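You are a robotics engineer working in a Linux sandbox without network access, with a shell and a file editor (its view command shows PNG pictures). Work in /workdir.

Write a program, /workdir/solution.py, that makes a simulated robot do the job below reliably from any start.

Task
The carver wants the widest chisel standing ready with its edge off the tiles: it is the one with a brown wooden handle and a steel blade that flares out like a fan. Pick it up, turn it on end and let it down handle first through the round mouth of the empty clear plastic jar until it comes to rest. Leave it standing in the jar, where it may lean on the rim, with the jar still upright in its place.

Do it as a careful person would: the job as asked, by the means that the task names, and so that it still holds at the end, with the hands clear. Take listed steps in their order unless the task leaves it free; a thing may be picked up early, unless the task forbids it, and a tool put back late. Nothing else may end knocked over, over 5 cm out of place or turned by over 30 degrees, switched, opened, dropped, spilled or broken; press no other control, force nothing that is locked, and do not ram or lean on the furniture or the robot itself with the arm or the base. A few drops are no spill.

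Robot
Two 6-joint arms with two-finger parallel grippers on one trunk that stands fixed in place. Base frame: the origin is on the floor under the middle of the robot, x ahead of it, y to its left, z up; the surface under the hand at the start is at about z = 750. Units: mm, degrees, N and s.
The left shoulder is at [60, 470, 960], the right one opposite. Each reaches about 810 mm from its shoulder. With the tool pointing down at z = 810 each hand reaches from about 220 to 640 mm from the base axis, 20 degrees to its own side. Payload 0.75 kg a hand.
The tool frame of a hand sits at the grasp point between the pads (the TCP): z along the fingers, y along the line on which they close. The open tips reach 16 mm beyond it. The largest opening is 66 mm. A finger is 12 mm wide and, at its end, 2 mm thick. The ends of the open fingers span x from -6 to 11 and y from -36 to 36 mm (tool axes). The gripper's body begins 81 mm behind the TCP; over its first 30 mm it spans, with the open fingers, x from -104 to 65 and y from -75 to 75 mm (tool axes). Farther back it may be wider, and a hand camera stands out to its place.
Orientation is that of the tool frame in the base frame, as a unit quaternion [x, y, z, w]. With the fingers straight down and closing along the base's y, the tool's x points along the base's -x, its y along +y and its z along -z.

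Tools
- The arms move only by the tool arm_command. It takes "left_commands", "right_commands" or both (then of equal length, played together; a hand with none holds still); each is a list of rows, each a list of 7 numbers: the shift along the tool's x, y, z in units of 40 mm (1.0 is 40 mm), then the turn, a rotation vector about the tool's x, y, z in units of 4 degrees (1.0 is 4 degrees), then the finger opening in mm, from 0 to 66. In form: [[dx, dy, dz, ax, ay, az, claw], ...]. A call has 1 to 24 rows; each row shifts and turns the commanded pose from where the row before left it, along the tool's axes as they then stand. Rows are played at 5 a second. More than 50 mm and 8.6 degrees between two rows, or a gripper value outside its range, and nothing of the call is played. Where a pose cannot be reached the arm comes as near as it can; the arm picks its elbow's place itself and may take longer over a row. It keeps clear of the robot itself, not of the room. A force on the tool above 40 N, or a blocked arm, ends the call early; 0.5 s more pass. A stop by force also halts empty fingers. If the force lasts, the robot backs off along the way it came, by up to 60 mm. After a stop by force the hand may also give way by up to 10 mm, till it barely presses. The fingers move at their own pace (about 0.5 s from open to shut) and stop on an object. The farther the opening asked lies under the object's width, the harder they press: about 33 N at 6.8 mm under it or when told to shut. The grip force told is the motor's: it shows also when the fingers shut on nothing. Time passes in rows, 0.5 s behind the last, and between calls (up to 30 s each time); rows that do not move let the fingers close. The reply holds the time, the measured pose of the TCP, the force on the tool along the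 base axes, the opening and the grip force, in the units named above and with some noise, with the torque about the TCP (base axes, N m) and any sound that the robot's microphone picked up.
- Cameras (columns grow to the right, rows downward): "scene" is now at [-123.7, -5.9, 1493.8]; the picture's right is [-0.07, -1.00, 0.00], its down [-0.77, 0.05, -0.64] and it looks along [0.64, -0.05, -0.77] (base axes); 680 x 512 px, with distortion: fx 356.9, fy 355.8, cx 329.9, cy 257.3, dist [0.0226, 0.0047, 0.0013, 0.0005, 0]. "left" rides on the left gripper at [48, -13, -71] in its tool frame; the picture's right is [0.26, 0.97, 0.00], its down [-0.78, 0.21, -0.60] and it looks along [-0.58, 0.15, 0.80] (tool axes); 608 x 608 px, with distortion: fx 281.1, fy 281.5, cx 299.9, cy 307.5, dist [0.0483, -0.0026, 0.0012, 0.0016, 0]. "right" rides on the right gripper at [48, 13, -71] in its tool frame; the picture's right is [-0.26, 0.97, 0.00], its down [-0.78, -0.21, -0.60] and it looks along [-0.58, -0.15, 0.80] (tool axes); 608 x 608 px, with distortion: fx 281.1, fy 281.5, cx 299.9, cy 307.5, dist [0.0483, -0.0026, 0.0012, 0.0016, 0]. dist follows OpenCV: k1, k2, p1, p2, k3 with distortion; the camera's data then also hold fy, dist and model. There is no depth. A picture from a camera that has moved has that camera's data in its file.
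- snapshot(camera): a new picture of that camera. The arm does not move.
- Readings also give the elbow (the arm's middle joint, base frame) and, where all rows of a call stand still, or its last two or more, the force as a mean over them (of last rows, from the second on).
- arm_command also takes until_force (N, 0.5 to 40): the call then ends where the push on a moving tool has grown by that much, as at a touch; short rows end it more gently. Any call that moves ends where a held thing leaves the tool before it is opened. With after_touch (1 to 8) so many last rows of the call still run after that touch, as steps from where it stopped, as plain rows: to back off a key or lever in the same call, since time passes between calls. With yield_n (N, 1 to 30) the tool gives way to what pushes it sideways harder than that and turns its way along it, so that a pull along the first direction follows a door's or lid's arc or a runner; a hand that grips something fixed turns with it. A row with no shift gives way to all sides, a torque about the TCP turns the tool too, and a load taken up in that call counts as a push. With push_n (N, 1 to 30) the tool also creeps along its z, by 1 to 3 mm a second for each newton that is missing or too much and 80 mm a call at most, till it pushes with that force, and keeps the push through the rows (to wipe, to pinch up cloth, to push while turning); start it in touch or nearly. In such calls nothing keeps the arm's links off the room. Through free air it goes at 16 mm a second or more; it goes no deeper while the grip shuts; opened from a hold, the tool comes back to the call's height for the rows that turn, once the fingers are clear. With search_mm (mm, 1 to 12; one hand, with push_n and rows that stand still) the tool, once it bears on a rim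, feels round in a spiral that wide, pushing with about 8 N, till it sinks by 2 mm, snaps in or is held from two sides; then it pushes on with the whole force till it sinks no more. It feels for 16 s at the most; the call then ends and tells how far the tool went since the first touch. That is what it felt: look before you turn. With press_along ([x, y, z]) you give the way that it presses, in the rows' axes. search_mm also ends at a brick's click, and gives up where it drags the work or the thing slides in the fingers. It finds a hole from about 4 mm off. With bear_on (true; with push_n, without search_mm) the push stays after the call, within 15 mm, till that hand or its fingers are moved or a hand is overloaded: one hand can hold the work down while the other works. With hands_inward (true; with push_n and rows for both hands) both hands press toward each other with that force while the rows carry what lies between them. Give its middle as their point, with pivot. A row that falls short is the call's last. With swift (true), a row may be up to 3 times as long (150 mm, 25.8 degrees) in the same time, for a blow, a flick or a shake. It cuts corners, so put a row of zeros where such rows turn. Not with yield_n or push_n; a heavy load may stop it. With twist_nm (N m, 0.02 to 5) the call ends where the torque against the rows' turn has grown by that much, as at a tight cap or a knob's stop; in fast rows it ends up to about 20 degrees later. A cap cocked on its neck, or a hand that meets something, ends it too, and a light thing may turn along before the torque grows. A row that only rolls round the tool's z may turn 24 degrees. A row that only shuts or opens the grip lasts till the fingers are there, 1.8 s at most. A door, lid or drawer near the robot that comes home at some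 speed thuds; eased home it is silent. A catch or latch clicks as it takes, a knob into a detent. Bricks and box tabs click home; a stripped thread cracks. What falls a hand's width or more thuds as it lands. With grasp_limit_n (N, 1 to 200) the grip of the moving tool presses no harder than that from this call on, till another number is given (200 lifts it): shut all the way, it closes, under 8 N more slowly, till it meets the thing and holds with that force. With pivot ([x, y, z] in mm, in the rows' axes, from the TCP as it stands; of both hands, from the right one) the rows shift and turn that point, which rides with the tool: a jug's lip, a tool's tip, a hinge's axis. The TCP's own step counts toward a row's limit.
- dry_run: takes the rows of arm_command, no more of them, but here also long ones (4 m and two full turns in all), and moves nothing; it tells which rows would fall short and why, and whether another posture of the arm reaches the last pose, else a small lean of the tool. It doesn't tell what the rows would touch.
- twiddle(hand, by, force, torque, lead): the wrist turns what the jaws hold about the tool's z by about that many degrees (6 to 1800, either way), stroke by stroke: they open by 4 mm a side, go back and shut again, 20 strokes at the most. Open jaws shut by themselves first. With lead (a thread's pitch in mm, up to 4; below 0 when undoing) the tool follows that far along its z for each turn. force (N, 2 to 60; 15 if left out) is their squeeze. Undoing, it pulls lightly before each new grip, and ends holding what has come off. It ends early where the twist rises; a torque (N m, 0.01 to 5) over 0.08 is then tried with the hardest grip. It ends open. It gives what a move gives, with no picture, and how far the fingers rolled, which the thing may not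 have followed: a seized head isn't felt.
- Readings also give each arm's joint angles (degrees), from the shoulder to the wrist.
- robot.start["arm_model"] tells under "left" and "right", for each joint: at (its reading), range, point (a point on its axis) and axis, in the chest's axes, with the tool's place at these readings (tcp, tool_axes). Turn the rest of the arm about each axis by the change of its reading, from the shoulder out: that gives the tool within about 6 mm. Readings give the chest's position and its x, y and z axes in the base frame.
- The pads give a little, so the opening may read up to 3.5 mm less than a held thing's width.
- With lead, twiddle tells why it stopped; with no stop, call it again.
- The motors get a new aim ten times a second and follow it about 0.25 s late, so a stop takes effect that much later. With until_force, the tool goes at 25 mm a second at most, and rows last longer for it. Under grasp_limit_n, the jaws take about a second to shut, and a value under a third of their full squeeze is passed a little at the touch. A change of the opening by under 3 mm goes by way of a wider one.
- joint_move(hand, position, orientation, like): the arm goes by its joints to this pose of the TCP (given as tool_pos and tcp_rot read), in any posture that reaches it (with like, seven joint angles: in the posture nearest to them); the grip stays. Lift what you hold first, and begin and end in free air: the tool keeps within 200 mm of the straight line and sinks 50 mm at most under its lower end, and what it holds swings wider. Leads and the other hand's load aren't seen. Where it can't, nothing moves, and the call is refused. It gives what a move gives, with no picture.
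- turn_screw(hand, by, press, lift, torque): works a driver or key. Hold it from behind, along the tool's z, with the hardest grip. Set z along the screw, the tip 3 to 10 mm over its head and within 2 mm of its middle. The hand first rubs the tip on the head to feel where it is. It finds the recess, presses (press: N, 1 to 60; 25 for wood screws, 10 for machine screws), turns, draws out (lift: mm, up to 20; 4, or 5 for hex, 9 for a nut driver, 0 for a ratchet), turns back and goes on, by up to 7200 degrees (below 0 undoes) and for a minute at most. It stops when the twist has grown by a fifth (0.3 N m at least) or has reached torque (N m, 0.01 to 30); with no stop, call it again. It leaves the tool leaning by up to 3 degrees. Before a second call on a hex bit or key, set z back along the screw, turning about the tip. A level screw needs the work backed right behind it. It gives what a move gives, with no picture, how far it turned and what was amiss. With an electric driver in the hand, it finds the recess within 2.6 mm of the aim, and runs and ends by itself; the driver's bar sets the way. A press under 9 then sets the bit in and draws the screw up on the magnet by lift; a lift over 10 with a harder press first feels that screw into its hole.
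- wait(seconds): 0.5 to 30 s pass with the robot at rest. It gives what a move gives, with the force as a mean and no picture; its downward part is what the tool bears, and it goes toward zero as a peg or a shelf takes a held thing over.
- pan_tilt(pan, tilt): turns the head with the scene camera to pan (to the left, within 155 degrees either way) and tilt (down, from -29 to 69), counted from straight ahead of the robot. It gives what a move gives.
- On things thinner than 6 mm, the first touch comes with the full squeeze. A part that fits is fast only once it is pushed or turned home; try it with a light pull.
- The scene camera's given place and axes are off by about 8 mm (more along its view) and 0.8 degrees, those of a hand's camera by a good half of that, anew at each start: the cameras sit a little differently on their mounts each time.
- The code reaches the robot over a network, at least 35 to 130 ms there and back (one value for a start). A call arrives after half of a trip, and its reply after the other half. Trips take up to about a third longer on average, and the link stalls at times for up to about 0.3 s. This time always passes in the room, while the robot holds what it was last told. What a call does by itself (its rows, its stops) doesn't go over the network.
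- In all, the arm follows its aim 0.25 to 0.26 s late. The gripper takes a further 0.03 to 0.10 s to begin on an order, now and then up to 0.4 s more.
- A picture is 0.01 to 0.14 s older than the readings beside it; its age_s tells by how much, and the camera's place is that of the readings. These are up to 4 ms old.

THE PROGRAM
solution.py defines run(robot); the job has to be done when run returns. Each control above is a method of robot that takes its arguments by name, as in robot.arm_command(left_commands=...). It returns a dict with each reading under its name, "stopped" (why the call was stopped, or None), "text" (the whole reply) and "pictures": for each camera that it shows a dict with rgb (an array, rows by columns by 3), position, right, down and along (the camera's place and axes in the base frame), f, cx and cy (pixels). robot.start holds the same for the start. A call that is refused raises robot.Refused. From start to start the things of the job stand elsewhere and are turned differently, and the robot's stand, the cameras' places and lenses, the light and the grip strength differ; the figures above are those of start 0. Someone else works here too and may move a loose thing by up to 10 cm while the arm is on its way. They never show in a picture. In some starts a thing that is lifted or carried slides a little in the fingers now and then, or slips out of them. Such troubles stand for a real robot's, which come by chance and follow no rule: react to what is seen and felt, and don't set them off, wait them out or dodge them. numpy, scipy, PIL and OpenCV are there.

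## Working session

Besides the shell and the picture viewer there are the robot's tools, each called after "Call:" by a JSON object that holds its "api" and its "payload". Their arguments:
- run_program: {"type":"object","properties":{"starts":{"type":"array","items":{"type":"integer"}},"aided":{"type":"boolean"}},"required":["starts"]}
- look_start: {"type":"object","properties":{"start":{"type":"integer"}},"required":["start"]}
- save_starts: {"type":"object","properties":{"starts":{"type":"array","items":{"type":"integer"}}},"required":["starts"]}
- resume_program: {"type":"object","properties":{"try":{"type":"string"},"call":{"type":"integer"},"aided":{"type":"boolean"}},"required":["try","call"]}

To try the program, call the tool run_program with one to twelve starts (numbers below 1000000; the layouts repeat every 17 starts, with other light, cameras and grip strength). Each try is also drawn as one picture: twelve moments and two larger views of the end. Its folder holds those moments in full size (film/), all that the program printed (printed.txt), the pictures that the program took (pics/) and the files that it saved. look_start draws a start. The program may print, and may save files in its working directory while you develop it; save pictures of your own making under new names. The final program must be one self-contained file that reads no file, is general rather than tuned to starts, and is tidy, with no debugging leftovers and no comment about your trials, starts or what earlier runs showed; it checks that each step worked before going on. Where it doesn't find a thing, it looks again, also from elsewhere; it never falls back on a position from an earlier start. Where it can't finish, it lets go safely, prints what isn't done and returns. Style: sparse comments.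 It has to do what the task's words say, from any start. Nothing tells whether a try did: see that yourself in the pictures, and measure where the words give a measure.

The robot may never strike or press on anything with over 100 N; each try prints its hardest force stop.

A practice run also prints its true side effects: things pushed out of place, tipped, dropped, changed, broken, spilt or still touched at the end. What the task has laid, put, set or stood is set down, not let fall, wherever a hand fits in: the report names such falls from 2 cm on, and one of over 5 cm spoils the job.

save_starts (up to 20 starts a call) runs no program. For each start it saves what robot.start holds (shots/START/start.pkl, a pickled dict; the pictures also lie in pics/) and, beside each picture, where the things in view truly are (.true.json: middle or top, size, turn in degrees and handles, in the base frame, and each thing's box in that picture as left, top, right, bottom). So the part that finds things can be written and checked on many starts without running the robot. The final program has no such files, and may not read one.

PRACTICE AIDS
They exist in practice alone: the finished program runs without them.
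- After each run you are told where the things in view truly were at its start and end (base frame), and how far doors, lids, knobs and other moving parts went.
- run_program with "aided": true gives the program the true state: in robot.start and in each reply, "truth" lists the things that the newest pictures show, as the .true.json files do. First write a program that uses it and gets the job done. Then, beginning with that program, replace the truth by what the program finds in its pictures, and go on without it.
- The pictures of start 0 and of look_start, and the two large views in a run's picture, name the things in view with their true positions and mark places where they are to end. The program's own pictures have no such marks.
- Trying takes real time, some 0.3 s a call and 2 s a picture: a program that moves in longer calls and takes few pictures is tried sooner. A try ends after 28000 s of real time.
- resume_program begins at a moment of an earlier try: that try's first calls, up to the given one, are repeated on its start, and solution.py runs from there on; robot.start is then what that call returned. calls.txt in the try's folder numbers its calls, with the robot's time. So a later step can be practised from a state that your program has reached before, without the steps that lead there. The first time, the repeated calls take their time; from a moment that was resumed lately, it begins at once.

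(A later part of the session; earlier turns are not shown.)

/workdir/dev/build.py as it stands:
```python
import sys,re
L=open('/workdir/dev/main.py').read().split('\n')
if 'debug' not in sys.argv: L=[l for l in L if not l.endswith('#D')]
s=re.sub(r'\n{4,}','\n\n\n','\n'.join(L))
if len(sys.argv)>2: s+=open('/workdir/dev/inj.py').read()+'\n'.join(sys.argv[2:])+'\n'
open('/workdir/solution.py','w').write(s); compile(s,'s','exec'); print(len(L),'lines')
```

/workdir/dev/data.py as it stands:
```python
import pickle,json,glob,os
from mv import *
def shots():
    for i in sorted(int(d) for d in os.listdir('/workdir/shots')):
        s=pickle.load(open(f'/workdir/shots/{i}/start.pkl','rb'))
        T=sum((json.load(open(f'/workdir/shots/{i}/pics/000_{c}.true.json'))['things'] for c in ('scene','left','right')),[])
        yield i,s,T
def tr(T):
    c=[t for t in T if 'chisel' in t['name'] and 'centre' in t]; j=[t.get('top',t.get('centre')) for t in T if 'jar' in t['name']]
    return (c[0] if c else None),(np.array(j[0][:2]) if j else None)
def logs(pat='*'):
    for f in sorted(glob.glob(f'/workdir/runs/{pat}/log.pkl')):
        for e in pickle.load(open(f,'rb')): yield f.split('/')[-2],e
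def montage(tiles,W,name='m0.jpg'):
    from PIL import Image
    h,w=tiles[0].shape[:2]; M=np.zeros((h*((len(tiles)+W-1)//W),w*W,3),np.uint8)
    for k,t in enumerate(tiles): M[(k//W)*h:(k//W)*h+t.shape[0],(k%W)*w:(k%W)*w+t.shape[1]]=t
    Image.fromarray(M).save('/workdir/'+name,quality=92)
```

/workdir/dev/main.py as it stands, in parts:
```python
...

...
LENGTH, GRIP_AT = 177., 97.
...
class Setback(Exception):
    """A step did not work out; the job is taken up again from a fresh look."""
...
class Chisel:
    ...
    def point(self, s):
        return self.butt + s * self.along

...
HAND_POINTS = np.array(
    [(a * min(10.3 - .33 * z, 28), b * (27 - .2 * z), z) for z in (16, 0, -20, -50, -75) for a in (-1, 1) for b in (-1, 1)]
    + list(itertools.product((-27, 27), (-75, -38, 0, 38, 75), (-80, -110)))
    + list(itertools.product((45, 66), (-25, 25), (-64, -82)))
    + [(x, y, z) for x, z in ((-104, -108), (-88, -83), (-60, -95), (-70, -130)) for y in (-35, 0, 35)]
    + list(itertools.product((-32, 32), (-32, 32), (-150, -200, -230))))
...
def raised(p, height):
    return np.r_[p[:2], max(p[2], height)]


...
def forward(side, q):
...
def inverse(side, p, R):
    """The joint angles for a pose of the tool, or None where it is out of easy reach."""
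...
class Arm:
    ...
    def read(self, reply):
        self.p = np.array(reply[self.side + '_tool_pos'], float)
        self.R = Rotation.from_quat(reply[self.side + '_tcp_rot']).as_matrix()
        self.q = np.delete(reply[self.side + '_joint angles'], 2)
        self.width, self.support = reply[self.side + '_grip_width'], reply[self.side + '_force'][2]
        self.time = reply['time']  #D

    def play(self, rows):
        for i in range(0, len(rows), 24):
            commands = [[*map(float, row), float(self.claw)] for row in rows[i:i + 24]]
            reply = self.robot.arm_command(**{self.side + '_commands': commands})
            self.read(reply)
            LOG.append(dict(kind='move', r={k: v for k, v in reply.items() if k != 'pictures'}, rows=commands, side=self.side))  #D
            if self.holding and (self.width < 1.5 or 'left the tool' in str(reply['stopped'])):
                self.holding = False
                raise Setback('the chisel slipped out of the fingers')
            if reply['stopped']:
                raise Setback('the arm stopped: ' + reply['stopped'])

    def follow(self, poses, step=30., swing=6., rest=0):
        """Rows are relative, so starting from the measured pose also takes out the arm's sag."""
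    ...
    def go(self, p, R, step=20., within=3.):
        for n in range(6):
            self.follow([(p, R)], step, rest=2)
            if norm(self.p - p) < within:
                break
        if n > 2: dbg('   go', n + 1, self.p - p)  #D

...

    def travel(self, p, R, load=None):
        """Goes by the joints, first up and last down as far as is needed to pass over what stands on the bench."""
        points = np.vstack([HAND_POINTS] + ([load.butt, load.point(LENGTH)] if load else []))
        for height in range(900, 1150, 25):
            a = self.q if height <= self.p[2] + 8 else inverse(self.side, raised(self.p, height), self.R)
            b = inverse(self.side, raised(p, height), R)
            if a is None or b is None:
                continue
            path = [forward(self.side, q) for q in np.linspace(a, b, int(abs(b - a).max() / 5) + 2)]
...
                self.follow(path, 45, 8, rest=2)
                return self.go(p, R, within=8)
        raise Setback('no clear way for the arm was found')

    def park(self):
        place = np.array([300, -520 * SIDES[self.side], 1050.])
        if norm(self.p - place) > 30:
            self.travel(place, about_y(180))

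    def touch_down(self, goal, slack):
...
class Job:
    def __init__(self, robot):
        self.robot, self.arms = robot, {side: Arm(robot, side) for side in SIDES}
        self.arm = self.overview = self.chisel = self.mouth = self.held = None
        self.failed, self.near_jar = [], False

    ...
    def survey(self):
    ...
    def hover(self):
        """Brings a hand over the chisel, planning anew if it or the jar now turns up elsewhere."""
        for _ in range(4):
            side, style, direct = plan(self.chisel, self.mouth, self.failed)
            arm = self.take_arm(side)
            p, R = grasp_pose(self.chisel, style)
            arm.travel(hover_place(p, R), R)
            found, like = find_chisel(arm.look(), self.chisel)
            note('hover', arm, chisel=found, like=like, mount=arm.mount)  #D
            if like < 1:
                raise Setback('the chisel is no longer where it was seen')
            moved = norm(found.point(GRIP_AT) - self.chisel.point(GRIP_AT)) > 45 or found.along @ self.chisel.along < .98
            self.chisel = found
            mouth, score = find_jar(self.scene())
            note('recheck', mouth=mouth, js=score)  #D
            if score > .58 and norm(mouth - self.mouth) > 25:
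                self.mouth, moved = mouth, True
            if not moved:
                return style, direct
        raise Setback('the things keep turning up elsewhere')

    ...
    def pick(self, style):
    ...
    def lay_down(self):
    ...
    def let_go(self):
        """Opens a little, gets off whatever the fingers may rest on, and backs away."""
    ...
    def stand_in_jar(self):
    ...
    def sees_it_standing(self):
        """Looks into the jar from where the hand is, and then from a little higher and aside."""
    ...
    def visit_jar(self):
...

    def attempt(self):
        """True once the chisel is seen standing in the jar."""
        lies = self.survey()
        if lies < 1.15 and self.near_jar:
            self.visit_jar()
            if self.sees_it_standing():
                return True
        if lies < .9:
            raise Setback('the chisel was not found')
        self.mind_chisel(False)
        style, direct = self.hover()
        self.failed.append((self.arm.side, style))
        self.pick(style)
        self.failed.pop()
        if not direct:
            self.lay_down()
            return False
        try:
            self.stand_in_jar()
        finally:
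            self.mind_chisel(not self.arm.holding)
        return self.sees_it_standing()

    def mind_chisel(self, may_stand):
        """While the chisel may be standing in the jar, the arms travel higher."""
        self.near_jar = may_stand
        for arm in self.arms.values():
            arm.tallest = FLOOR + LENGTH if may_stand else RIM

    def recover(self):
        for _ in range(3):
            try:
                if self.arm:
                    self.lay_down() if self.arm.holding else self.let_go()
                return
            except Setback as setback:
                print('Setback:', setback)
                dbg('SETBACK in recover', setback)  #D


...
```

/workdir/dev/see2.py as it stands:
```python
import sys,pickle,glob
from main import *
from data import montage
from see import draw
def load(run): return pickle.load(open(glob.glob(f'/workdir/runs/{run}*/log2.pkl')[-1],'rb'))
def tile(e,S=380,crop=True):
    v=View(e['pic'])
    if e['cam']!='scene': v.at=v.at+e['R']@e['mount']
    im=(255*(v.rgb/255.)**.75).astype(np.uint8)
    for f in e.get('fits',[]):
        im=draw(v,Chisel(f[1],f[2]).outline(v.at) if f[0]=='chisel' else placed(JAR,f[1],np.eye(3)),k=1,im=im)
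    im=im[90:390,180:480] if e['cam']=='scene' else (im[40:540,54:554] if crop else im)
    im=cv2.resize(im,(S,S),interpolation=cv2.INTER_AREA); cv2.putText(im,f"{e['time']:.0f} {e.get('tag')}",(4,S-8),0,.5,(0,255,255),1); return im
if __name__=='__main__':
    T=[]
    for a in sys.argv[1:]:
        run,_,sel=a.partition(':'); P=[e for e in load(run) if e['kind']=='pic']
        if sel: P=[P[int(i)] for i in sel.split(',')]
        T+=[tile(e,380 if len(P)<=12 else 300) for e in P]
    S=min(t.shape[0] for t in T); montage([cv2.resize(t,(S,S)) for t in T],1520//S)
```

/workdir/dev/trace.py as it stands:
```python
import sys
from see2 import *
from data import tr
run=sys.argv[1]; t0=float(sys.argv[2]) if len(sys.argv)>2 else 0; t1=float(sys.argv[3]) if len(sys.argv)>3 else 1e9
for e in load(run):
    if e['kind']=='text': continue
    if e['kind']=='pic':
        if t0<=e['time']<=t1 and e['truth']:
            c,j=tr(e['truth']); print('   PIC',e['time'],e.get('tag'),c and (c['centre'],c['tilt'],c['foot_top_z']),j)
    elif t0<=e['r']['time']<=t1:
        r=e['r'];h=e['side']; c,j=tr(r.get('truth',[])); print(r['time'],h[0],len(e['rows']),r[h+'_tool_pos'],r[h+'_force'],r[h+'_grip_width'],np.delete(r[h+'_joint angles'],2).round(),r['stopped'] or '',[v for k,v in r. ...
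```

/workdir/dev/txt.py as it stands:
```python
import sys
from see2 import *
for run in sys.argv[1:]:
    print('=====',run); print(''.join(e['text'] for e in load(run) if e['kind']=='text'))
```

View /workdir/runs/014_start227/film.png

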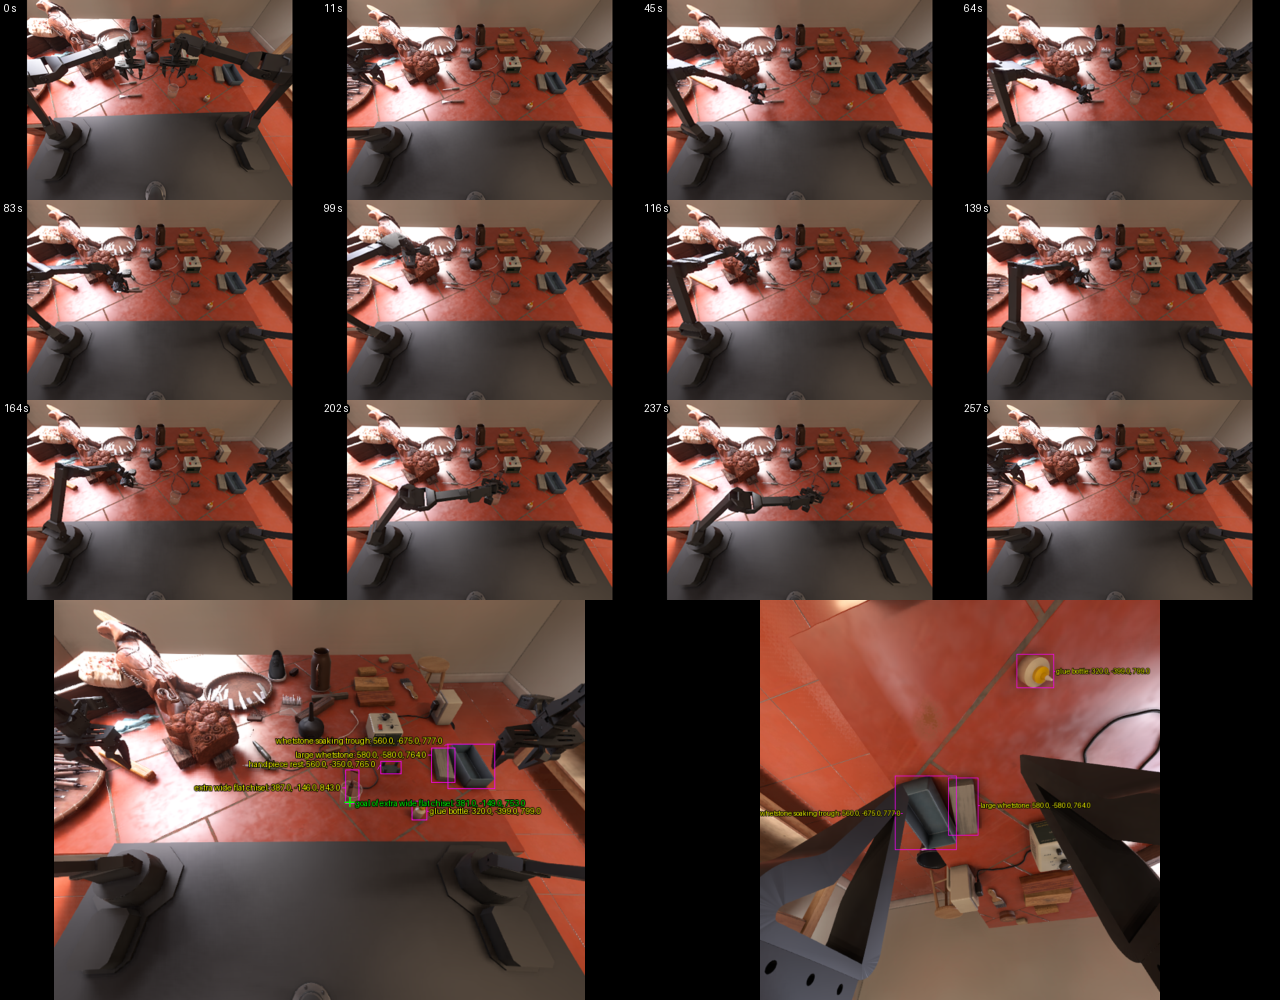

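```bash
cd /workdir/dev; python - <<'E'
s=open('main.py').read()
def rep(a,b,n=1):
    global s
    assert s.count(a)==n,(a,s.count(a))
    s=s.replace(a,b)
a=s.index("    def travel(self"); b=s.index("    def park(self)")
s=s[:a]+'''    def travel(self, p, R, load=None):
        """Goes by the joints, with the ends raised and the shoulder lifted on the way as far as the things below need."""
        points = np.vstack([HAND_POINTS] + ([load.butt, load.point(LENGTH)] if load else []))
        ways = itertools.product(range(900, 1150, 25), range(0, 31, 5))
        for height, lift in sorted(ways, key=lambda way: way[0] + 8 * way[1]):
            a = self.q if height <= self.p[2] + 8 else inverse(self.side, raised(self.p, height), self.R)
            b = inverse(self.side, raised(p, height), R)
            if a is None or b is None:
                continue
            qs = np.linspace(a, b, int(abs(b - a).max() / 5) + 2 + lift // 2)
            qs[:, 1] -= lift * np.sin(np.linspace(0, np.pi, len(qs)))
            path = [forward(self.side, q) for q in qs]
            if min((points @ axes[2] + place[2]).min() for place, axes in path) > self.tallest + 22:
                dbg('way', height, lift, len(qs)) if height > 900 or lift else 0  #D
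                self.follow(path, 45, 8, rest=2)
                return self.go(p, R, within=8)
        raise Setback('no clear way for the arm was found')

'''+s[b:]
rep('''            reply = self.robot.arm_command(**{self.side + '_commands': commands})
''','''            try:
                reply = self.robot.arm_command(**{self.side + '_commands': commands})
            except self.robot.Refused as refusal:
                raise Setback(f'a move was refused: {refusal}') from refusal
''')
rep("            if like < 1:\n","            if like < 1.15:\n")
a=s.index("    def attempt(self)"); b=s.index("    def mind_chisel(")
s=s[:a]+'''    def attempt(self):
        """True once the chisel is seen standing in the jar."""
        if not self.arm.holding:
            like = self.survey()
            if like >= 1.15:
                self.mind_chisel(False)
            elif self.may_stand:
                self.visit_jar()
                if self.sees_it_standing():
                    return True
            if like < .9:
                raise Setback('the chisel was not found')
            style, direct = self.hover()
            self.mind_chisel(False)
            self.failed.append((self.arm.side, style))
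            self.pick(style)
            self.failed.pop()
            if not direct:
                self.lay_down()
                return False
        try:
            self.stand_in_jar()
        finally:
            self.mind_chisel(not self.arm.holding)
        return self.sees_it_standing()

'''+s[b:]
rep("self.near_jar = may_stand","self.may_stand = may_stand")
rep('''        self.arm = self.overview = self.chisel = self.mouth = self.held = None
        self.failed, self.near_jar = [], False''','''        self.arm, self.failed, self.may_stand = self.arms['left'], [], False
        self.overview = self.chisel = self.mouth = self.held = None''')
rep('''                if self.arm:
                    self.lay_down() if self.arm.holding else self.let_go()
                return
''','''                return self.lay_down() if self.arm.holding else self.let_go()
''')
open('main.py','w').write(s)
E
python build.py debug "PLAN={1:'drop_look',2:'drop_travel',3:'chisel_late',4:'jar_late',15:'lay_late',16:'drop_look'}" "ANG=200"; python -c "
print([(s,s%17) for s in (222,223,224,225,236,237)])"
```

```text
957 lines
[(222, 1), (223, 2), (224, 3), (225, 4), (236, 15), (237, 16)]
```

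Call:
{"api": "run_program", "payload": {"starts": [222,223,224,225,236,237], "aided": true}}

```text
start 222: the program ran to its end; ended at 276 s after 111 calls; force stops 0; side effects: none; picture: runs/015_start222/film.png
truly, at the start (base frame, mm): extra wide flat chisel middle [372.0, 330.0, 759.0], turned 139.0 degrees; plastic jar top [480.0, -12.0, 753.0], turned -90.0 degrees; plastic jar middle [480.0, -12.0, 797.0], turned -90.0 degrees; glue bottle middle [420.0, -262.0, 799.0], turned -90.0 degrees; marking scriber middle [606.0, 213.0, 759.0], turned 98.0 degrees
truly, at the end (base frame, mm): extra wide flat chisel middle [475.0, -11.0, 843.0], turned -154.0 degrees; plastic jar top [479.0, -12.0, 753.0], turned -90.0 degrees; glue bottle middle [420.0, -262.0, 799.0], turned -90.0 degrees
truly, parts that move: collet ring turns from 0 (shut) to 60 (open) degrees: -0 at the start, -0 to -0 on the way, -0 at the end; power switch turns from -14 (shut) to 14 (open) degrees: -14 at the start, -14 to -14 on the way, -14 at the end; direction switch slides from 0 (shut) to 16 (open) mm: 0 at the start, 0 to 0 on the way, 0 at the end; speed dial turns from 0 (shut) to 270 (open) degrees: 0 at the start, 0 to 0 on the way, 0 at the end
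inject drop_look
Setback: the chisel slipped out of the fingers
The chisel stands in the jar.

start 223: the program ran to its end; ended at 156 s after 67 calls; force stops 0; side effects: none; picture: runs/015_start223/film.png
truly, at the start (base frame, mm): extra wide flat chisel middle [253.0, 47.0, 759.0], turned -96.0 degrees; plastic jar top [430.0, -42.0, 753.0], turned -90.0 degrees; plastic jar middle [430.0, -42.0, 797.0], turned -90.0 degrees; glue bottle middle [370.0, -292.0, 799.0], turned -90.0 degrees; marking scriber middle [556.0, 213.0, 759.0], turned 98.0 degrees; handpiece cord middle [659.0, -129.0, 753.0]; rotary handpiece middle [726.0, 231.0, 763.0], turned 126.0 degrees; collet ring middle [726.0, 231.0, 763.0], turned to -0.0 degrees (shut 0.0, open 60.0); handpiece rest middle [610.0, -350.0, 765.0], turned -90.0 degrees
truly, at the end (base frame, mm): extra wide flat chisel middle [400.0, -81.0, 759.0], turned -37.0 degrees; plastic jar top [430.0, -42.0, 753.0], turned -90.0 degrees; glue bottle middle [370.0, -292.0, 799.0], turned -90.0 degrees; large whetstone middle [630.0, -580.0, 764.0], turned -10.0 degrees
truly, parts that move: collet ring turns from 0 (shut) to 60 (open) degrees: -0 at the start, -0 to -0 on the way, -0 at the end; direction switch slides from 0 (shut) to 16 (open) mm: 0 at the start, 0 to 0 on the way, 0 at the end
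inject drop_travel
Setback: the chisel slipped out of the fingers
Setback: the chisel lies out of reach
Setback: the chisel lies out of reach
Setback: the chisel lies out of reach
Setback: the chisel lies out of reach
Setback: the chisel lies out of reach
Setback: the chisel lies out of reach
Setback: the chisel lies out of reach
Not done: the chisel is not standing in the jar.

start 224: the program ran to its end; ended at 155 s after 72 calls; force stops 0; side effects: none; picture: runs/015_start224/film.png
truly, at the start (base frame, mm): extra wide flat chisel middle [290.0, 134.0, 759.0], turned -118.0 degrees; plastic jar top [430.0, 42.0, 753.0], turned -90.0 degrees; plastic jar middle [430.0, 42.0, 797.0], turned -90.0 degrees; glue bottle middle [370.0, -208.0, 799.0], turned -90.0 degrees; marking scriber middle [556.0, 213.0, 759.0], turned 98.0 degrees; handpiece cord middle [659.0, -129.0, 753.0]; rotary handpiece middle [726.0, 231.0, 763.0], turned 126.0 degrees; rough prop block middle [739.0, 436.0, 772.0], turned -149.0 degrees; collet ring middle [726.0, 231.0, 763.0], turned to -0.0 degrees (shut 0.0, open 60.0); pale stick offcut middle [736.0, -108.0, 756.0], turned -68.0 degrees
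truly, at the end (base frame, mm): extra wide flat chisel middle [433.0, 43.0, 843.0], turned -60.0 degrees; plastic jar top [430.0, 42.0, 753.0], turned -90.0 degrees; glue bottle middle [370.0, -208.0, 799.0], turned -90.0 degrees; large whetstone middle [630.0, -580.0, 764.0], turned -10.0 degrees; whetstone soaking trough middle [610.0, -675.0, 777.0], turned 0.0 degrees
truly, parts that move: collet ring turns from 0 (shut) to 60 (open) degrees: -0 at the start, -0 to -0 on the way, -0 at the end
inject chisel_late
The chisel stands in the jar.

start 225: the program ran to its end; ended at 195 s after 86 calls; force stops 0; side effects: none; picture: runs/015_start225/film.png
truly, at the start (base frame, mm): extra wide flat chisel middle [318.0, -112.0, 759.0], turned 179.0 degrees; plastic jar top [430.0, -349.0, 753.0], turned -90.0 degrees; plastic jar middle [430.0, -349.0, 797.0], turned -90.0 degrees; marking scriber middle [556.0, 163.0, 759.0], turned 98.0 degrees; glue bottle middle [370.0, -599.0, 799.0], turned -90.0 degrees; handpiece cord middle [659.0, -179.0, 753.0]; handpiece rest middle [610.0, -400.0, 765.0], turned -90.0 degrees
truly, at the end (base frame, mm): extra wide flat chisel middle [430.0, -353.0, 843.0], turned -138.0 degrees; plastic jar top [431.0, -349.0, 753.0], turned -90.0 degrees; glue bottle middle [370.0, -599.0, 799.0], turned -90.0 degrees; plastic jar middle [431.0, -349.0, 797.0], turned -90.0 degrees; handpiece rest middle [610.0, -400.0, 765.0], turned -90.0 degrees
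truly, parts that move: power switch turns from -14 (shut) to 14 (open) degrees: -14 at the start, -14 to -14 on the way, -14 at the end; speed dial turns from 0 (shut) to 270 (open) degrees: 0 at the start, 0 to 0 on the way, 0 at the end
inject jar_late
The chisel stands in the jar.

start 236: the program ran to its end; ended at 280 s after 142 calls; force stops 0; side effects: none; picture: runs/015_start236/film.png
truly, at the start (base frame, mm): extra wide flat chisel middle [348.0, -61.0, 759.0], turned 171.0 degrees; plastic jar top [430.0, -337.0, 753.0], turned -90.0 degrees; plastic jar middle [430.0, -337.0, 797.0], turned -90.0 degrees; marking scriber middle [556.0, 163.0, 759.0], turned 98.0 degrees; glue bottle middle [370.0, -587.0, 799.0], turned -90.0 degrees; handpiece cord middle [659.0, -179.0, 753.0]; handpiece rest middle [610.0, -400.0, 765.0], turned -90.0 degrees
truly, at the end (base frame, mm): extra wide flat chisel middle [425.0, -337.0, 843.0], turned -160.0 degrees; plastic jar top [430.0, -337.0, 753.0], turned -90.0 degrees; glue bottle middle [370.0, -587.0, 799.0], turned -90.0 degrees; plastic jar middle [430.0, -337.0, 797.0], turned -90.0 degrees; handpiece rest middle [610.0, -400.0, 765.0], turned -90.0 degrees; large whetstone middle [630.0, -630.0, 764.0], turned -10.0 degrees
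truly, parts that move: power switch turns from -14 (shut) to 14 (open) degrees: -14 at the start, -14 to -14 on the way, -14 at the end; speed dial turns from 0 (shut) to 270 (open) degrees: 0 at the start, 0 to 0 on the way, 0 at the end; direction switch slides from 0 (shut) to 16 (open) mm: 0 at the start, 0 to 0 on the way, 0 at the end
inject lay_late
Setback: injected
The chisel stands in the jar.

start 237: the program ran to its end; ended at 277 s after 122 calls; force stops 0; side effects: glue jar was pushed out of place; picture: runs/015_start237/film.png
truly, at the start (base frame, mm): extra wide flat chisel middle [419.0, 27.0, 759.0], turned 163.0 degrees; plastic jar top [480.0, -69.0, 753.0], turned -90.0 degrees; glue bottle middle [420.0, -319.0, 799.0], turned -90.0 degrees; plastic jar middle [480.0, -69.0, 797.0], turned -90.0 degrees; marking scriber middle [606.0, 163.0, 759.0], turned 98.0 degrees; handpiece cord middle [709.0, -179.0, 753.0]; handpiece rest middle [660.0, -400.0, 765.0], turned -90.0 degrees
truly, at the end (base frame, mm): extra wide flat chisel middle [411.0, -73.0, 843.0], turned -98.0 degrees; plastic jar top [411.0, -71.0, 753.0], turned -83.0 degrees; glue bottle middle [420.0, -319.0, 799.0], turned -90.0 degrees
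truly, parts that move: collet ring turns from 0 (shut) to 60 (open) degrees: -0 at the start, -0 to -0 on the way, -0 at the end
inject drop_look
Setback: the chisel slipped out of the fingers
The chisel stands in the jar.
```

```bash
cd /workdir/dev; python trace.py 015_start237 0 400 | grep PIC | cut -c1-110 | awk 'NR>7' | head -16; python txt.py 015_start237 | grep -E "plan|way|look|SETB"| cut -c1-130; python txt.py 015_start225 015_start236 015_start224 | grep -E "===|plan|way|look|SETB|rest|again|line|go "| cut -c1-130
```

```text
   PIC 62.3 hold ([415.0, 34.0, 786.0], 1, [776.0, 796.0]) [480. -69.]
   PIC 78.3 look ([505.0, -63.0, 985.0], 92, [896.0, 1074.0]) [480. -69.]
   PIC 104.7 survey ([541.0, -14.0, 759.0], 180, [749.0, 769.0]) [411. -71.]
   PIC 118.2 hover ([541.0, -14.0, 759.0], 180, [749.0, 769.0]) [411. -71.]
   PIC 118.2 recheck ([541.0, -14.0, 759.0], 180, [749.0, 769.0]) [411. -71.]
   PIC 130.4 track ([541.0, -14.0, 759.0], 180, [749.0, 769.0]) [411. -71.]
   PIC 134.8 track ([541.0, -14.0, 759.0], 180, [749.0, 769.0]) [411. -71.]
   PIC 141.6 track ([541.0, -14.0, 759.0], 180, [749.0, 769.0]) [411. -71.]
   PIC 151.7 track ([541.0, -14.0, 759.0], 180, [749.0, 769.0]) [411. -71.]
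   PIC 160.0 track ([541.0, -14.0, 759.0], 180, [749.0, 769.0]) [411. -71.]
   PIC 167.8 track ([541.0, -14.0, 759.0], 180, [749.0, 769.0]) [411. -71.]
   PIC 173.7 hold ([529.0, -6.0, 771.0], 160, [755.0, 786.0]) [411. -71.]
   PIC 193.5 look ([447.0, -82.0, 975.0], 91, [886.0, 1064.0]) [411. -71.]
   PIC 203.5 line ([409.0, -71.0, 970.0], 91, [881.0, 1059.0]) [411. -71.]
   PIC 213.9 line ([409.0, -74.0, 950.0], 91, [861.0, 1039.0]) [411. -71.]
   PIC 222.8 hold ([406.0, -74.0, 912.0], 91, [823.0, 1001.0]) [411. -71.]
plan 5 left (28, 0, 0) True
[78] look mouth=[488.5 -56.6 836.1] js=0.64 was=[499.4 -67.9 845.6]
SETBACK the chisel slipped out of the fingers
way 1000 0 20
plan 45 left (28, 26, -6) True
way 925 0 16
[194] look mouth=[412.6 -70.  843.8] js=0.7 was=[428.5 -70.  845.7]
way 1025 0 23
===== 015_start225
plan 19 right (16, 0, 0) True
   go 6 [-0.2  1.2 -0.3]
way 900 10 24
[90] look mouth=[ 425.9 -356.3  827.6] js=0.93 was=[ 432.2 -348.7  843.4]
[109] line mouth=[ 372.8 -374.7  829.3] js=0.01 off=7.09
[117] look mouth=[ 375.2 -415.5  837.4] js=0.13 was=[ 369.5 -376.9  827.6]
[117] again mouth=[ 431.9 -348.7  843.2] js=0.71
[130] look mouth=[ 426.6 -358.3  827.9] js=0.88 was=[ 431.9 -348.7  843.2]
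[139] line mouth=[ 423.  -355.8  828.6] js=0.5 off=4.08
[147] line mouth=[ 420.9 -352.9  828.5] js=0.48 off=4.06
way 1000 0 15
===== 015_start236
plan 4 right (28, 0, 0) True
   go 6 [-1.  -1.1 -2.6]
way 900 10 24
[87] look mouth=[ 423.6 -340.   843.9] js=0.69 was=[ 444.  -331.5  844. ]
SETBACK injected
rest 17 [ 420.  -200.   759.5] [-0.9  0.3  0. ] ['right']
way 900 10 24
plan 4 right (28, 0, 0) True
   go 5 [-0.7 -0.8 -0.2]
   go 4 [-0.8  0.5 -0.4]
way 900 10 26
[208] look mouth=[ 422.7 -337.3  843.9] js=0.87 was=[ 443.9 -331.4  844.1]
[220] line mouth=[ 423.2 -337.3  841. ] js=0.38 off=3.77
[230] line mouth=[ 424.7 -337.4  841.3] js=0.4 off=2.13
way 1000 0 15
===== 015_start224
plan 5 left (28, 0, 0) True
way 900 10 25
[88] look mouth=[424.7  44.7 843.8] js=0.64 was=[449.8  39.3 842.9]
[98] line mouth=[425.8  43.6 844.8] js=0.45 off=0.95
[107] line mouth=[425.9  42.9 843.3] js=0.5 off=3.83
way 1000 0 19
```

```bash
cd /workdir/dev; cat build.py; wc -l main.py; sed -n 1,330p main.py
```

```text
import sys,re
L=open('/workdir/dev/main.py').read().split('\n')
if 'debug' not in sys.argv: L=[l for l in L if not l.endswith('#D')]
s=re.sub(r'\n{4,}','\n\n\n','\n'.join(L))
if len(sys.argv)>2: s+=open('/workdir/dev/inj.py').read()+'\n'.join(sys.argv[2:])+'\n'
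open('/workdir/solution.py','w').write(s); compile(s,'s','exec'); print(len(L),'lines')
956 main.py
"""Stand the fan-bladed chisel, handle down, in the clear jar. Units: mm, degrees, N."""
import contextlib
import itertools

import cv2
import numpy as np
from scipy.spatial.transform import Rotation
np.set_printoptions(precision=1, suppress=True, linewidth=200)  #D
LOG = []  #D
def dbg(*a, **k): LOG.append(dict(kind='text', text=' '.join(map(str, a)) + k.get('end', '\n')))  #D

X, Y, UP = np.eye(3)
TABLE, AXIS_Z, FLOOR, RIM = 750., 759.5, 753., 844.
LENGTH, GRIP_AT = 177., 97.
TIP = np.array([2.6, 0, 16])
OPEN = 66
SIDES = {'left': -1, 'right': 1}


class Setback(Exception):
    """A step did not work out; the job is taken up again from a fresh look."""


def turn(vector):
    return Rotation.from_rotvec(vector, degrees=True).as_matrix()


def rotvec(R):
    return Rotation.from_matrix(R).as_rotvec(degrees=True)


def about_y(angle):
    c, s = np.cos(np.radians(angle)), np.sin(np.radians(angle))
    return np.array([[c, 0, s], [0, 1, 0], [-s, 0, c]])


def about_z(angle):
    c, s = np.cos(np.radians(angle)), np.sin(np.radians(angle))
    return np.array([[c, -s, 0], [s, c, 0], [0, 0, 1]])


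def angle(y, x):
    return np.degrees(np.arctan2(y, x))


def norm(v):
    return np.linalg.norm(v, axis=-1)


def unit(v):
    return v / (norm(v)[..., None] + 1e-9)


# ---- Pictures ----

def blur(image, sigma):
    return cv2.GaussianBlur(image, (0, 0), sigma)


def lookup(image, uv):
    rows = np.asarray(uv, np.float32).reshape(-1, uv.shape[-2], 2)
    return cv2.remap(image, rows, None, cv2.INTER_LINEAR).reshape(uv.shape[:-1] + image.shape[2:])


def edge_maps(rgb, seen):
    """Per pixel: the direction of a colour edge, as a double angle, and the way in which it gets paler."""
    r, g, b = cv2.split(blur(np.log(rgb.astype(np.float32) + 20), .8))
    dy, dx = np.gradient(cv2.merge([(r + g + b) / 3, 2.5 * (g - r), 2 * (b - g)]), axis=(0, 1))
    size = np.sqrt((dx * dx + dy * dy).sum(-1)) + 1e-6
    crest = (size / cv2.dilate(size, np.ones((3, 3)))) ** 2 * seen
    edge = crest / (size * (size + .04))
    pale = crest / (np.hypot(dx[..., 1], dy[..., 1]) + .04)
    maps = [(dx * dx - dy * dy).sum(-1) * edge, 2 * (dx * dy).sum(-1) * edge, dx[..., 1] * pale, dy[..., 1] * pale]
    return np.stack(maps, -1).astype(np.float32)


def probes(uv, weights):
    """Where the pieces of an outline lie in a picture, and what each expects of the edge maps there."""
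    x, y = np.moveaxis(unit(uv[..., 1, :] - uv[..., 0, :]), -1, 0)
    edge, pale = weights.T / weights[:, 0].sum()
    return uv.mean(-2), np.stack([edge * (y * y - x * x), -2 * edge * x * y, pale * y, -pale * x], -1)


class View:
    def __init__(self, picture):
        self.rgb, self.at = picture['rgb'], np.array(picture['position'], float)
        self.axes = Rotation.from_matrix(np.array([picture[k] for k in ('right', 'down', 'along')]).T).as_matrix()
        self.f = np.array([picture['f'], picture.get('fy', picture['f'])])
        self.centre = np.array([picture['cx'], picture['cy']])
        self.dist = picture.get('dist', np.zeros(5))
        self.seen = np.ones(self.rgb.shape[:2], np.float32)
        self.maps = {}

    def project(self, points):
        q = (points - self.at) @ self.axes
        x, y = np.moveaxis(q[..., :2] / np.maximum(q[..., 2:], 1), -1, 0)
        k1, k2, p1, p2, k3 = self.dist
        r = np.minimum(x * x + y * y, 4)
        u = x * k + 2 * p1 * x * y + p2 * (r + 2 * x * x)
        v = y * k + 2 * p2 * x * y + p1 * (r + 2 * y * y)
        return np.stack([u, v], -1) * self.f + self.centre

    def match(self, pieces, weights, scale):
        if not self.maps:
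            self.maps[0] = edge_maps(self.rgb, self.seen)
        if scale not in self.maps:
            self.maps[scale] = blur(self.maps[0], scale) * (.5 + scale)
        uv, expected = probes(self.project(pieces), weights)
        return (lookup(self.maps[scale], uv) * expected).sum((-1, -2))


def evolve(score, spread, scales, draws, tries=1, size=72):
    """Differential evolution from coarse to fine; tries start far and wide, round the best so far or round the guess."""
    rng, best = np.random.default_rng(0), (0, -np.inf)
    for n in range(tries):
        pool = rng.normal(size=(draws, len(spread))) * spread
        pool = (pool, best[0] + .4 * pool, .4 * pool)[n % 3]
        for scale in scales[n % 3:]:
            scores = score(pool, scale)
            keep = np.argsort(-scores)[:size]
            pool, scores = pool[keep], scores[keep]
            for _ in range(14):
                a, b = pool[rng.integers(size, size=(2, size))]
                lead = pool[np.argsort(-scores)[rng.integers(size // 6, size=size)]]
                new = pool + rng.uniform(.2, .9, (size, 1)) * (lead - pool + a - b)
                new += rng.normal(size=pool.shape) * spread * .004 * scale
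                gained = score(new, scale)
                won = gained > scores
                pool[won], scores[won] = new[won], gained[won]
        if scores.max() > best[1]:
            best = pool[scores.argmax()], scores.max()
    return best


# ---- Outlines of the chisel, the jar and the fingers ----

def chain(corners, counts):
    c = np.array(corners, float)
    points = np.concatenate([np.linspace(a, b, n, endpoint=False) for a, b, n in zip(c, c[1:], counts)] + [c[-1:]])
    return np.stack([points[:-1], points[1:]], 1)


def arc(x, radius, start, end, n):
    angles = np.radians(np.linspace(start, end, n + 1))
    radius /= np.cos((angles[1] - angles[0]) / 2)
    return chain([(x, radius * np.cos(a), radius * np.sin(a)) for a in angles], [1] * n)


def mirrored(pieces):
    return np.concatenate([pieces, pieces[:, ::-1] * [1, -1, 1]])


def outline(*parts):
    """Joins parts, each with its weight as an edge and its weight for being paler inside."""
    return np.concatenate([p[0] for p in parts]), np.concatenate([[p[1:]] * len(p[0]) for p in parts])


def placed(pieces, origin, axes):
    return np.moveaxis(np.tensordot(axes, pieces, (-1, -1)), -3, -1) + origin[..., None, None, :]


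HANDLE = outline((mirrored(chain([(2, -9.8, 0), (48, -9.9, 0), (94, -9, 0)], [4, 5])), 1, .5),
                 (mirrored(chain([(94, -8.5, 0), (104.4, -8.5, 0)], [2])), 1, .3),
                 (arc(0, 8.9, 20, 160, 4), 1, .5), (arc(94, 8.5, 15, 165, 5), .8, 0),
                 (arc(104.4, 8.5, 15, 165, 5), .5, 0), (mirrored(arc(104.4, 8.5, 180, 240, 2)), 1, 0))
BLADE = outline((mirrored(chain([(109, -3, 1.5), (124.5, -3, 1.5), (172, -14.1, 1.5), (177, -15, 1)], [3, 8, 1])), 1, 1),
                (chain([(172, -14.1, 1.5), (172, 14.1, 1.5)], [4]), .7, .3),
                (chain([(177, -15, 1), (177, 15, 1)], [4]), 1, .5))
CHISEL_WEIGHTS = np.concatenate([HANDLE[1], BLADE[1]])
JAR, JAR_WEIGHTS = outline((arc(0, 40.3, 0, 360, 24), 1, 1), (arc(0, 36.2, 360, 0, 24), .6, .6),
                           (arc(-92, 36, 0, 360, 24), .8, .8))
JAR = JAR[..., [1, 2, 0]]
FINGER = chain([(-19.8, 5.7, -28), (-2.7, .6, 16), (7.9, .6, 16), (12.1, 15.4, -10)], [17, 5, 11])
FINGER_SHADE = chain([(18.9, 120, -52), (18.9, 39, -52), (7.9, .6, 16), (-2.7, .6, 16), (-33, 9.6, -62),
                      (-33, 120, -62)], [12] * 5)[:, 0]


class Chisel:
    """The middle of the butt, and axes: x toward the edge, z across the flat of the blade."""

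    def __init__(self, butt, axes, score=0.):
        self.butt, self.axes, self.score = butt, axes, score
        self.along = axes[..., 0]

    def point(self, s):
        return self.butt + s * self.along

    def moved(self, p, R):
        return Chisel(p + R @ self.butt, R @ self.axes, self.score)

    def seen_from(self, p, R):
        return self.moved(-R.T @ p, R.T)

    def outline(self, eye):
        side = unit(np.cross(eye - self.butt, self.along))
        facing = np.stack([self.along, side, np.cross(self.along, side)], -1)
        return np.concatenate([placed(HANDLE[0], self.butt, facing), placed(BLADE[0], self.butt, self.axes)], -3)

    def fitted(self, view, spread, scales=(6, 3, 1.5, .8), draws=4000, tries=5, pale=1., prior=.003):
        """The best match nearby. spread: the grip's shift up, across and into the picture; roll, pitch and yaw."""
        spread, weights = np.array(spread, float), CHISEL_WEIGHTS * [1, pale]
        ray = unit(self.point(GRIP_AT) - view.at)
        across = unit(np.cross(ray, self.along))
        ways = np.array([np.cross(ray, across), across, ray])

        def varied(x):
            axes = self.axes @ turn(x[..., 3:] * [0, 1, 1]) @ turn(x[..., 3:] * X)
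            return self.point(GRIP_AT) + x[..., :3] @ ways - GRIP_AT * axes[..., 0], axes

        def score(x, scale):
            return view.match(Chisel(*varied(x)).outline(view.at), weights, scale) - prior * norm(x / spread) ** 2

        x, best = evolve(score, spread, scales, draws, tries)
        return Chisel(*varied(x), best)


def lying(middle, yaw):
    axes = about_z(yaw)
    return Chisel(middle - axes[:, 0] * LENGTH / 2, axes)


def likeness(view, chisel):
    """The outline's score, plus how far there is a grey fan at one end and a browner handle at the other."""
    s, y = np.meshgrid(np.arange(-14, 188, 2.), np.arange(-22, 23, 2.))
    shape = blur((abs(y) < np.interp(s, [0, 105, 106, 124, 177], [9, 9, 3, 3, 15], 0, 0)).astype(np.float32), 1)
    across = unit(np.cross(UP, chisel.along))
    rgb = lookup(view.rgb, view.project(chisel.point(s[..., None]) + y[..., None] * across)).astype(float)
    logs = np.log(rgb + 20)
    brown = logs[..., 0] - logs[..., 2]

    def agrees(values, part):
        return unit(values - values.mean()) @ unit(shape[part] - shape[part].mean())

    fan, handle = s > 110, s < 100
    colours = logs[handle] - logs[handle].mean(0)
    wood = colours @ np.linalg.lstsq(colours, shape[handle], rcond=None)[0]
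    form = agrees(rgb[fan, 2], fan) + agrees(-brown[fan], fan) + agrees(wood, handle)
    blade_tint, handle_tint = (np.median(brown[(shape > .8) & part]) for part in (s > 135, s < 90))
    return chisel.score + form / 4 + 2 * np.clip(handle_tint - blade_tint - .15, -.15, 0) + min(.25 - blade_tint, 0)


def chisel_candidates(view, count, step=3., reach=34):
    """Slides the outline, at every heading, over a top view of the bench."""
    grid = np.stack(np.meshgrid(np.arange(110, 700, step), np.arange(600, -520, -step), [AXIS_Z]), -1)[:, :, 0]
    uv = view.project(grid)
    seen = cv2.erode((lookup(view.seen, uv) > .99).astype(np.float32), np.ones((5, 5)))
    top = lookup(blur(view.rgb, .35 * step * view.f[0] / (view.at[2] - TABLE)), uv)
    maps = cv2.split(blur(edge_maps(top, seen), 1))
    best, yaws = np.zeros(seen.shape), np.zeros(seen.shape)
    for yaw in range(0, 360, 4):
        pieces = lying(np.zeros(3), yaw).outline(UP * 1000)
        at, expected = probes(pieces[..., :2] * [1, -1] / step + reach, CHISEL_WEIGHTS)
        kernel = np.zeros((2 * reach + 1, 2 * reach + 1, 4), np.float32)
        np.add.at(kernel, tuple(at.round().astype(int).T[::-1]), expected)
        score = sum(cv2.filter2D(m, -1, k) for m, k in zip(maps, cv2.split(kernel)))
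        yaws[score > best] = yaw
        best = np.maximum(best, score)
    for _ in range(count):
        i = np.unravel_index(best.argmax(), best.shape)
        yield lying(grid[i], yaws[i])
        best[norm(grid - grid[i]) < 20] = 0


def find_chisel(view, expected=None):
    """The most chisel-like thing lying in the picture, with its likeness."""
    if view.at[2] > 1300:
        found = [c.fitted(view, [4, 4, 3, 15, .5, 3], (1.5, .7), 200, 1) for c in chisel_candidates(view, 14)]
    else:
        found = [c.fitted(view, [6, 6, 16, 15, 3.5, 3], draws=2000, tries=2) for c in chisel_candidates(view, 5)]
        if expected:
            found.append(expected.fitted(view, [16, 16, 18, 15, 3.5, 4]))
    return max(((c, likeness(view, c)) for c in found), key=lambda f: f[1])


def fit_jar(view, mouth, spread, lean=2.5, scales=(4, 2, .8), draws=4000, tries=4):
    """The middle of the jar's mouth near a guess, with the score of its outline."""
    spread = np.array([*spread, lean, lean], float)

    def score(x, scale):
        pieces = placed(JAR, mouth + x[:, :3], turn(x[:, [3, 4, 4]] * [1, 1, 0]))
        return view.match(pieces, JAR_WEIGHTS, scale) - .004 * norm(x / spread) ** 2

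    x, best = evolve(score, spread, scales, draws, tries)
    return mouth + x[:3], best


def find_jar(view):
    far = view.at[2] > 1300
    grid = np.stack(np.meshgrid(np.arange(200, 660, 5.), np.arange(-520, 420, 5.), [RIM]), -1).reshape(-1, 3)
    scores = np.concatenate([view.match(placed(JAR, part, np.eye(3)), JAR_WEIGHTS, 1.5 if far else 3)
                             for part in np.array_split(grid, 8)])
    found = []
    for _ in range(5):
        guess = grid[scores.argmax()]
        scores[norm(grid - guess) < 25] = -1
        found.append(fit_jar(view, guess, [4, 4, 4], 1, (1.5, .7), 200, 1) if far else fit_jar(view, guess, [7, 7, 9]))
    return max(found, key=lambda f: f[1])


def fit_standing(view, mouth):
    """The best match of a chisel that stands or leans in the jar."""
    spread = np.array([12, 12, 12, 12, 2, 70.])

    def varied(x):
        foot, at_rim = (x[..., i:i + 2] / np.maximum(norm(x[..., i:i + 2])[..., None] / 29, 1) for i in (0, 2))
        lean = np.cross(UP, (at_rim - foot) @ [X, Y]) * np.degrees(1 / (RIM - FLOOR))
        axes = turn(lean) @ turn(x[..., 5:] * UP) @ about_y(-90)
        return mouth + foot @ [X, Y] + (x[..., 4:5] + FLOOR - RIM) * UP, axes

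    def score(x, scale):
        return view.match(Chisel(*varied(x)).outline(view.at), CHISEL_WEIGHTS * [1, 0], scale) - .004 * x[..., 4] ** 2

    x, best = evolve(score, spread, (3, 1.5, .8), 6000, 5)
    return Chisel(*varied(x), best)


def clutter(view, points):
    """The share of the points that the picture does not show in front of bare red tile."""
    rgb = lookup(view.rgb, view.project(points)[None])[0] + 10.
    return np.mean((rgb[:, 0] < 1.25 * rgb[:, 1]) | (rgb[:, 0] < 60))


def fit_mount(view, p, R, pictures):
    """How far the hand camera sits off its given place, from the outline of the open fingers."""
    pieces = placed(mirrored(FINGER + Y * OPEN / 2), p, R)
    red = np.mean([np.log(rgb + 30.) @ [2, 0, -1] for rgb in pictures], 0).astype(np.float32)
    red = {k: blur(red, .6 * k) for k in (3, 1.5, 1)}

    def score(x, k):
```

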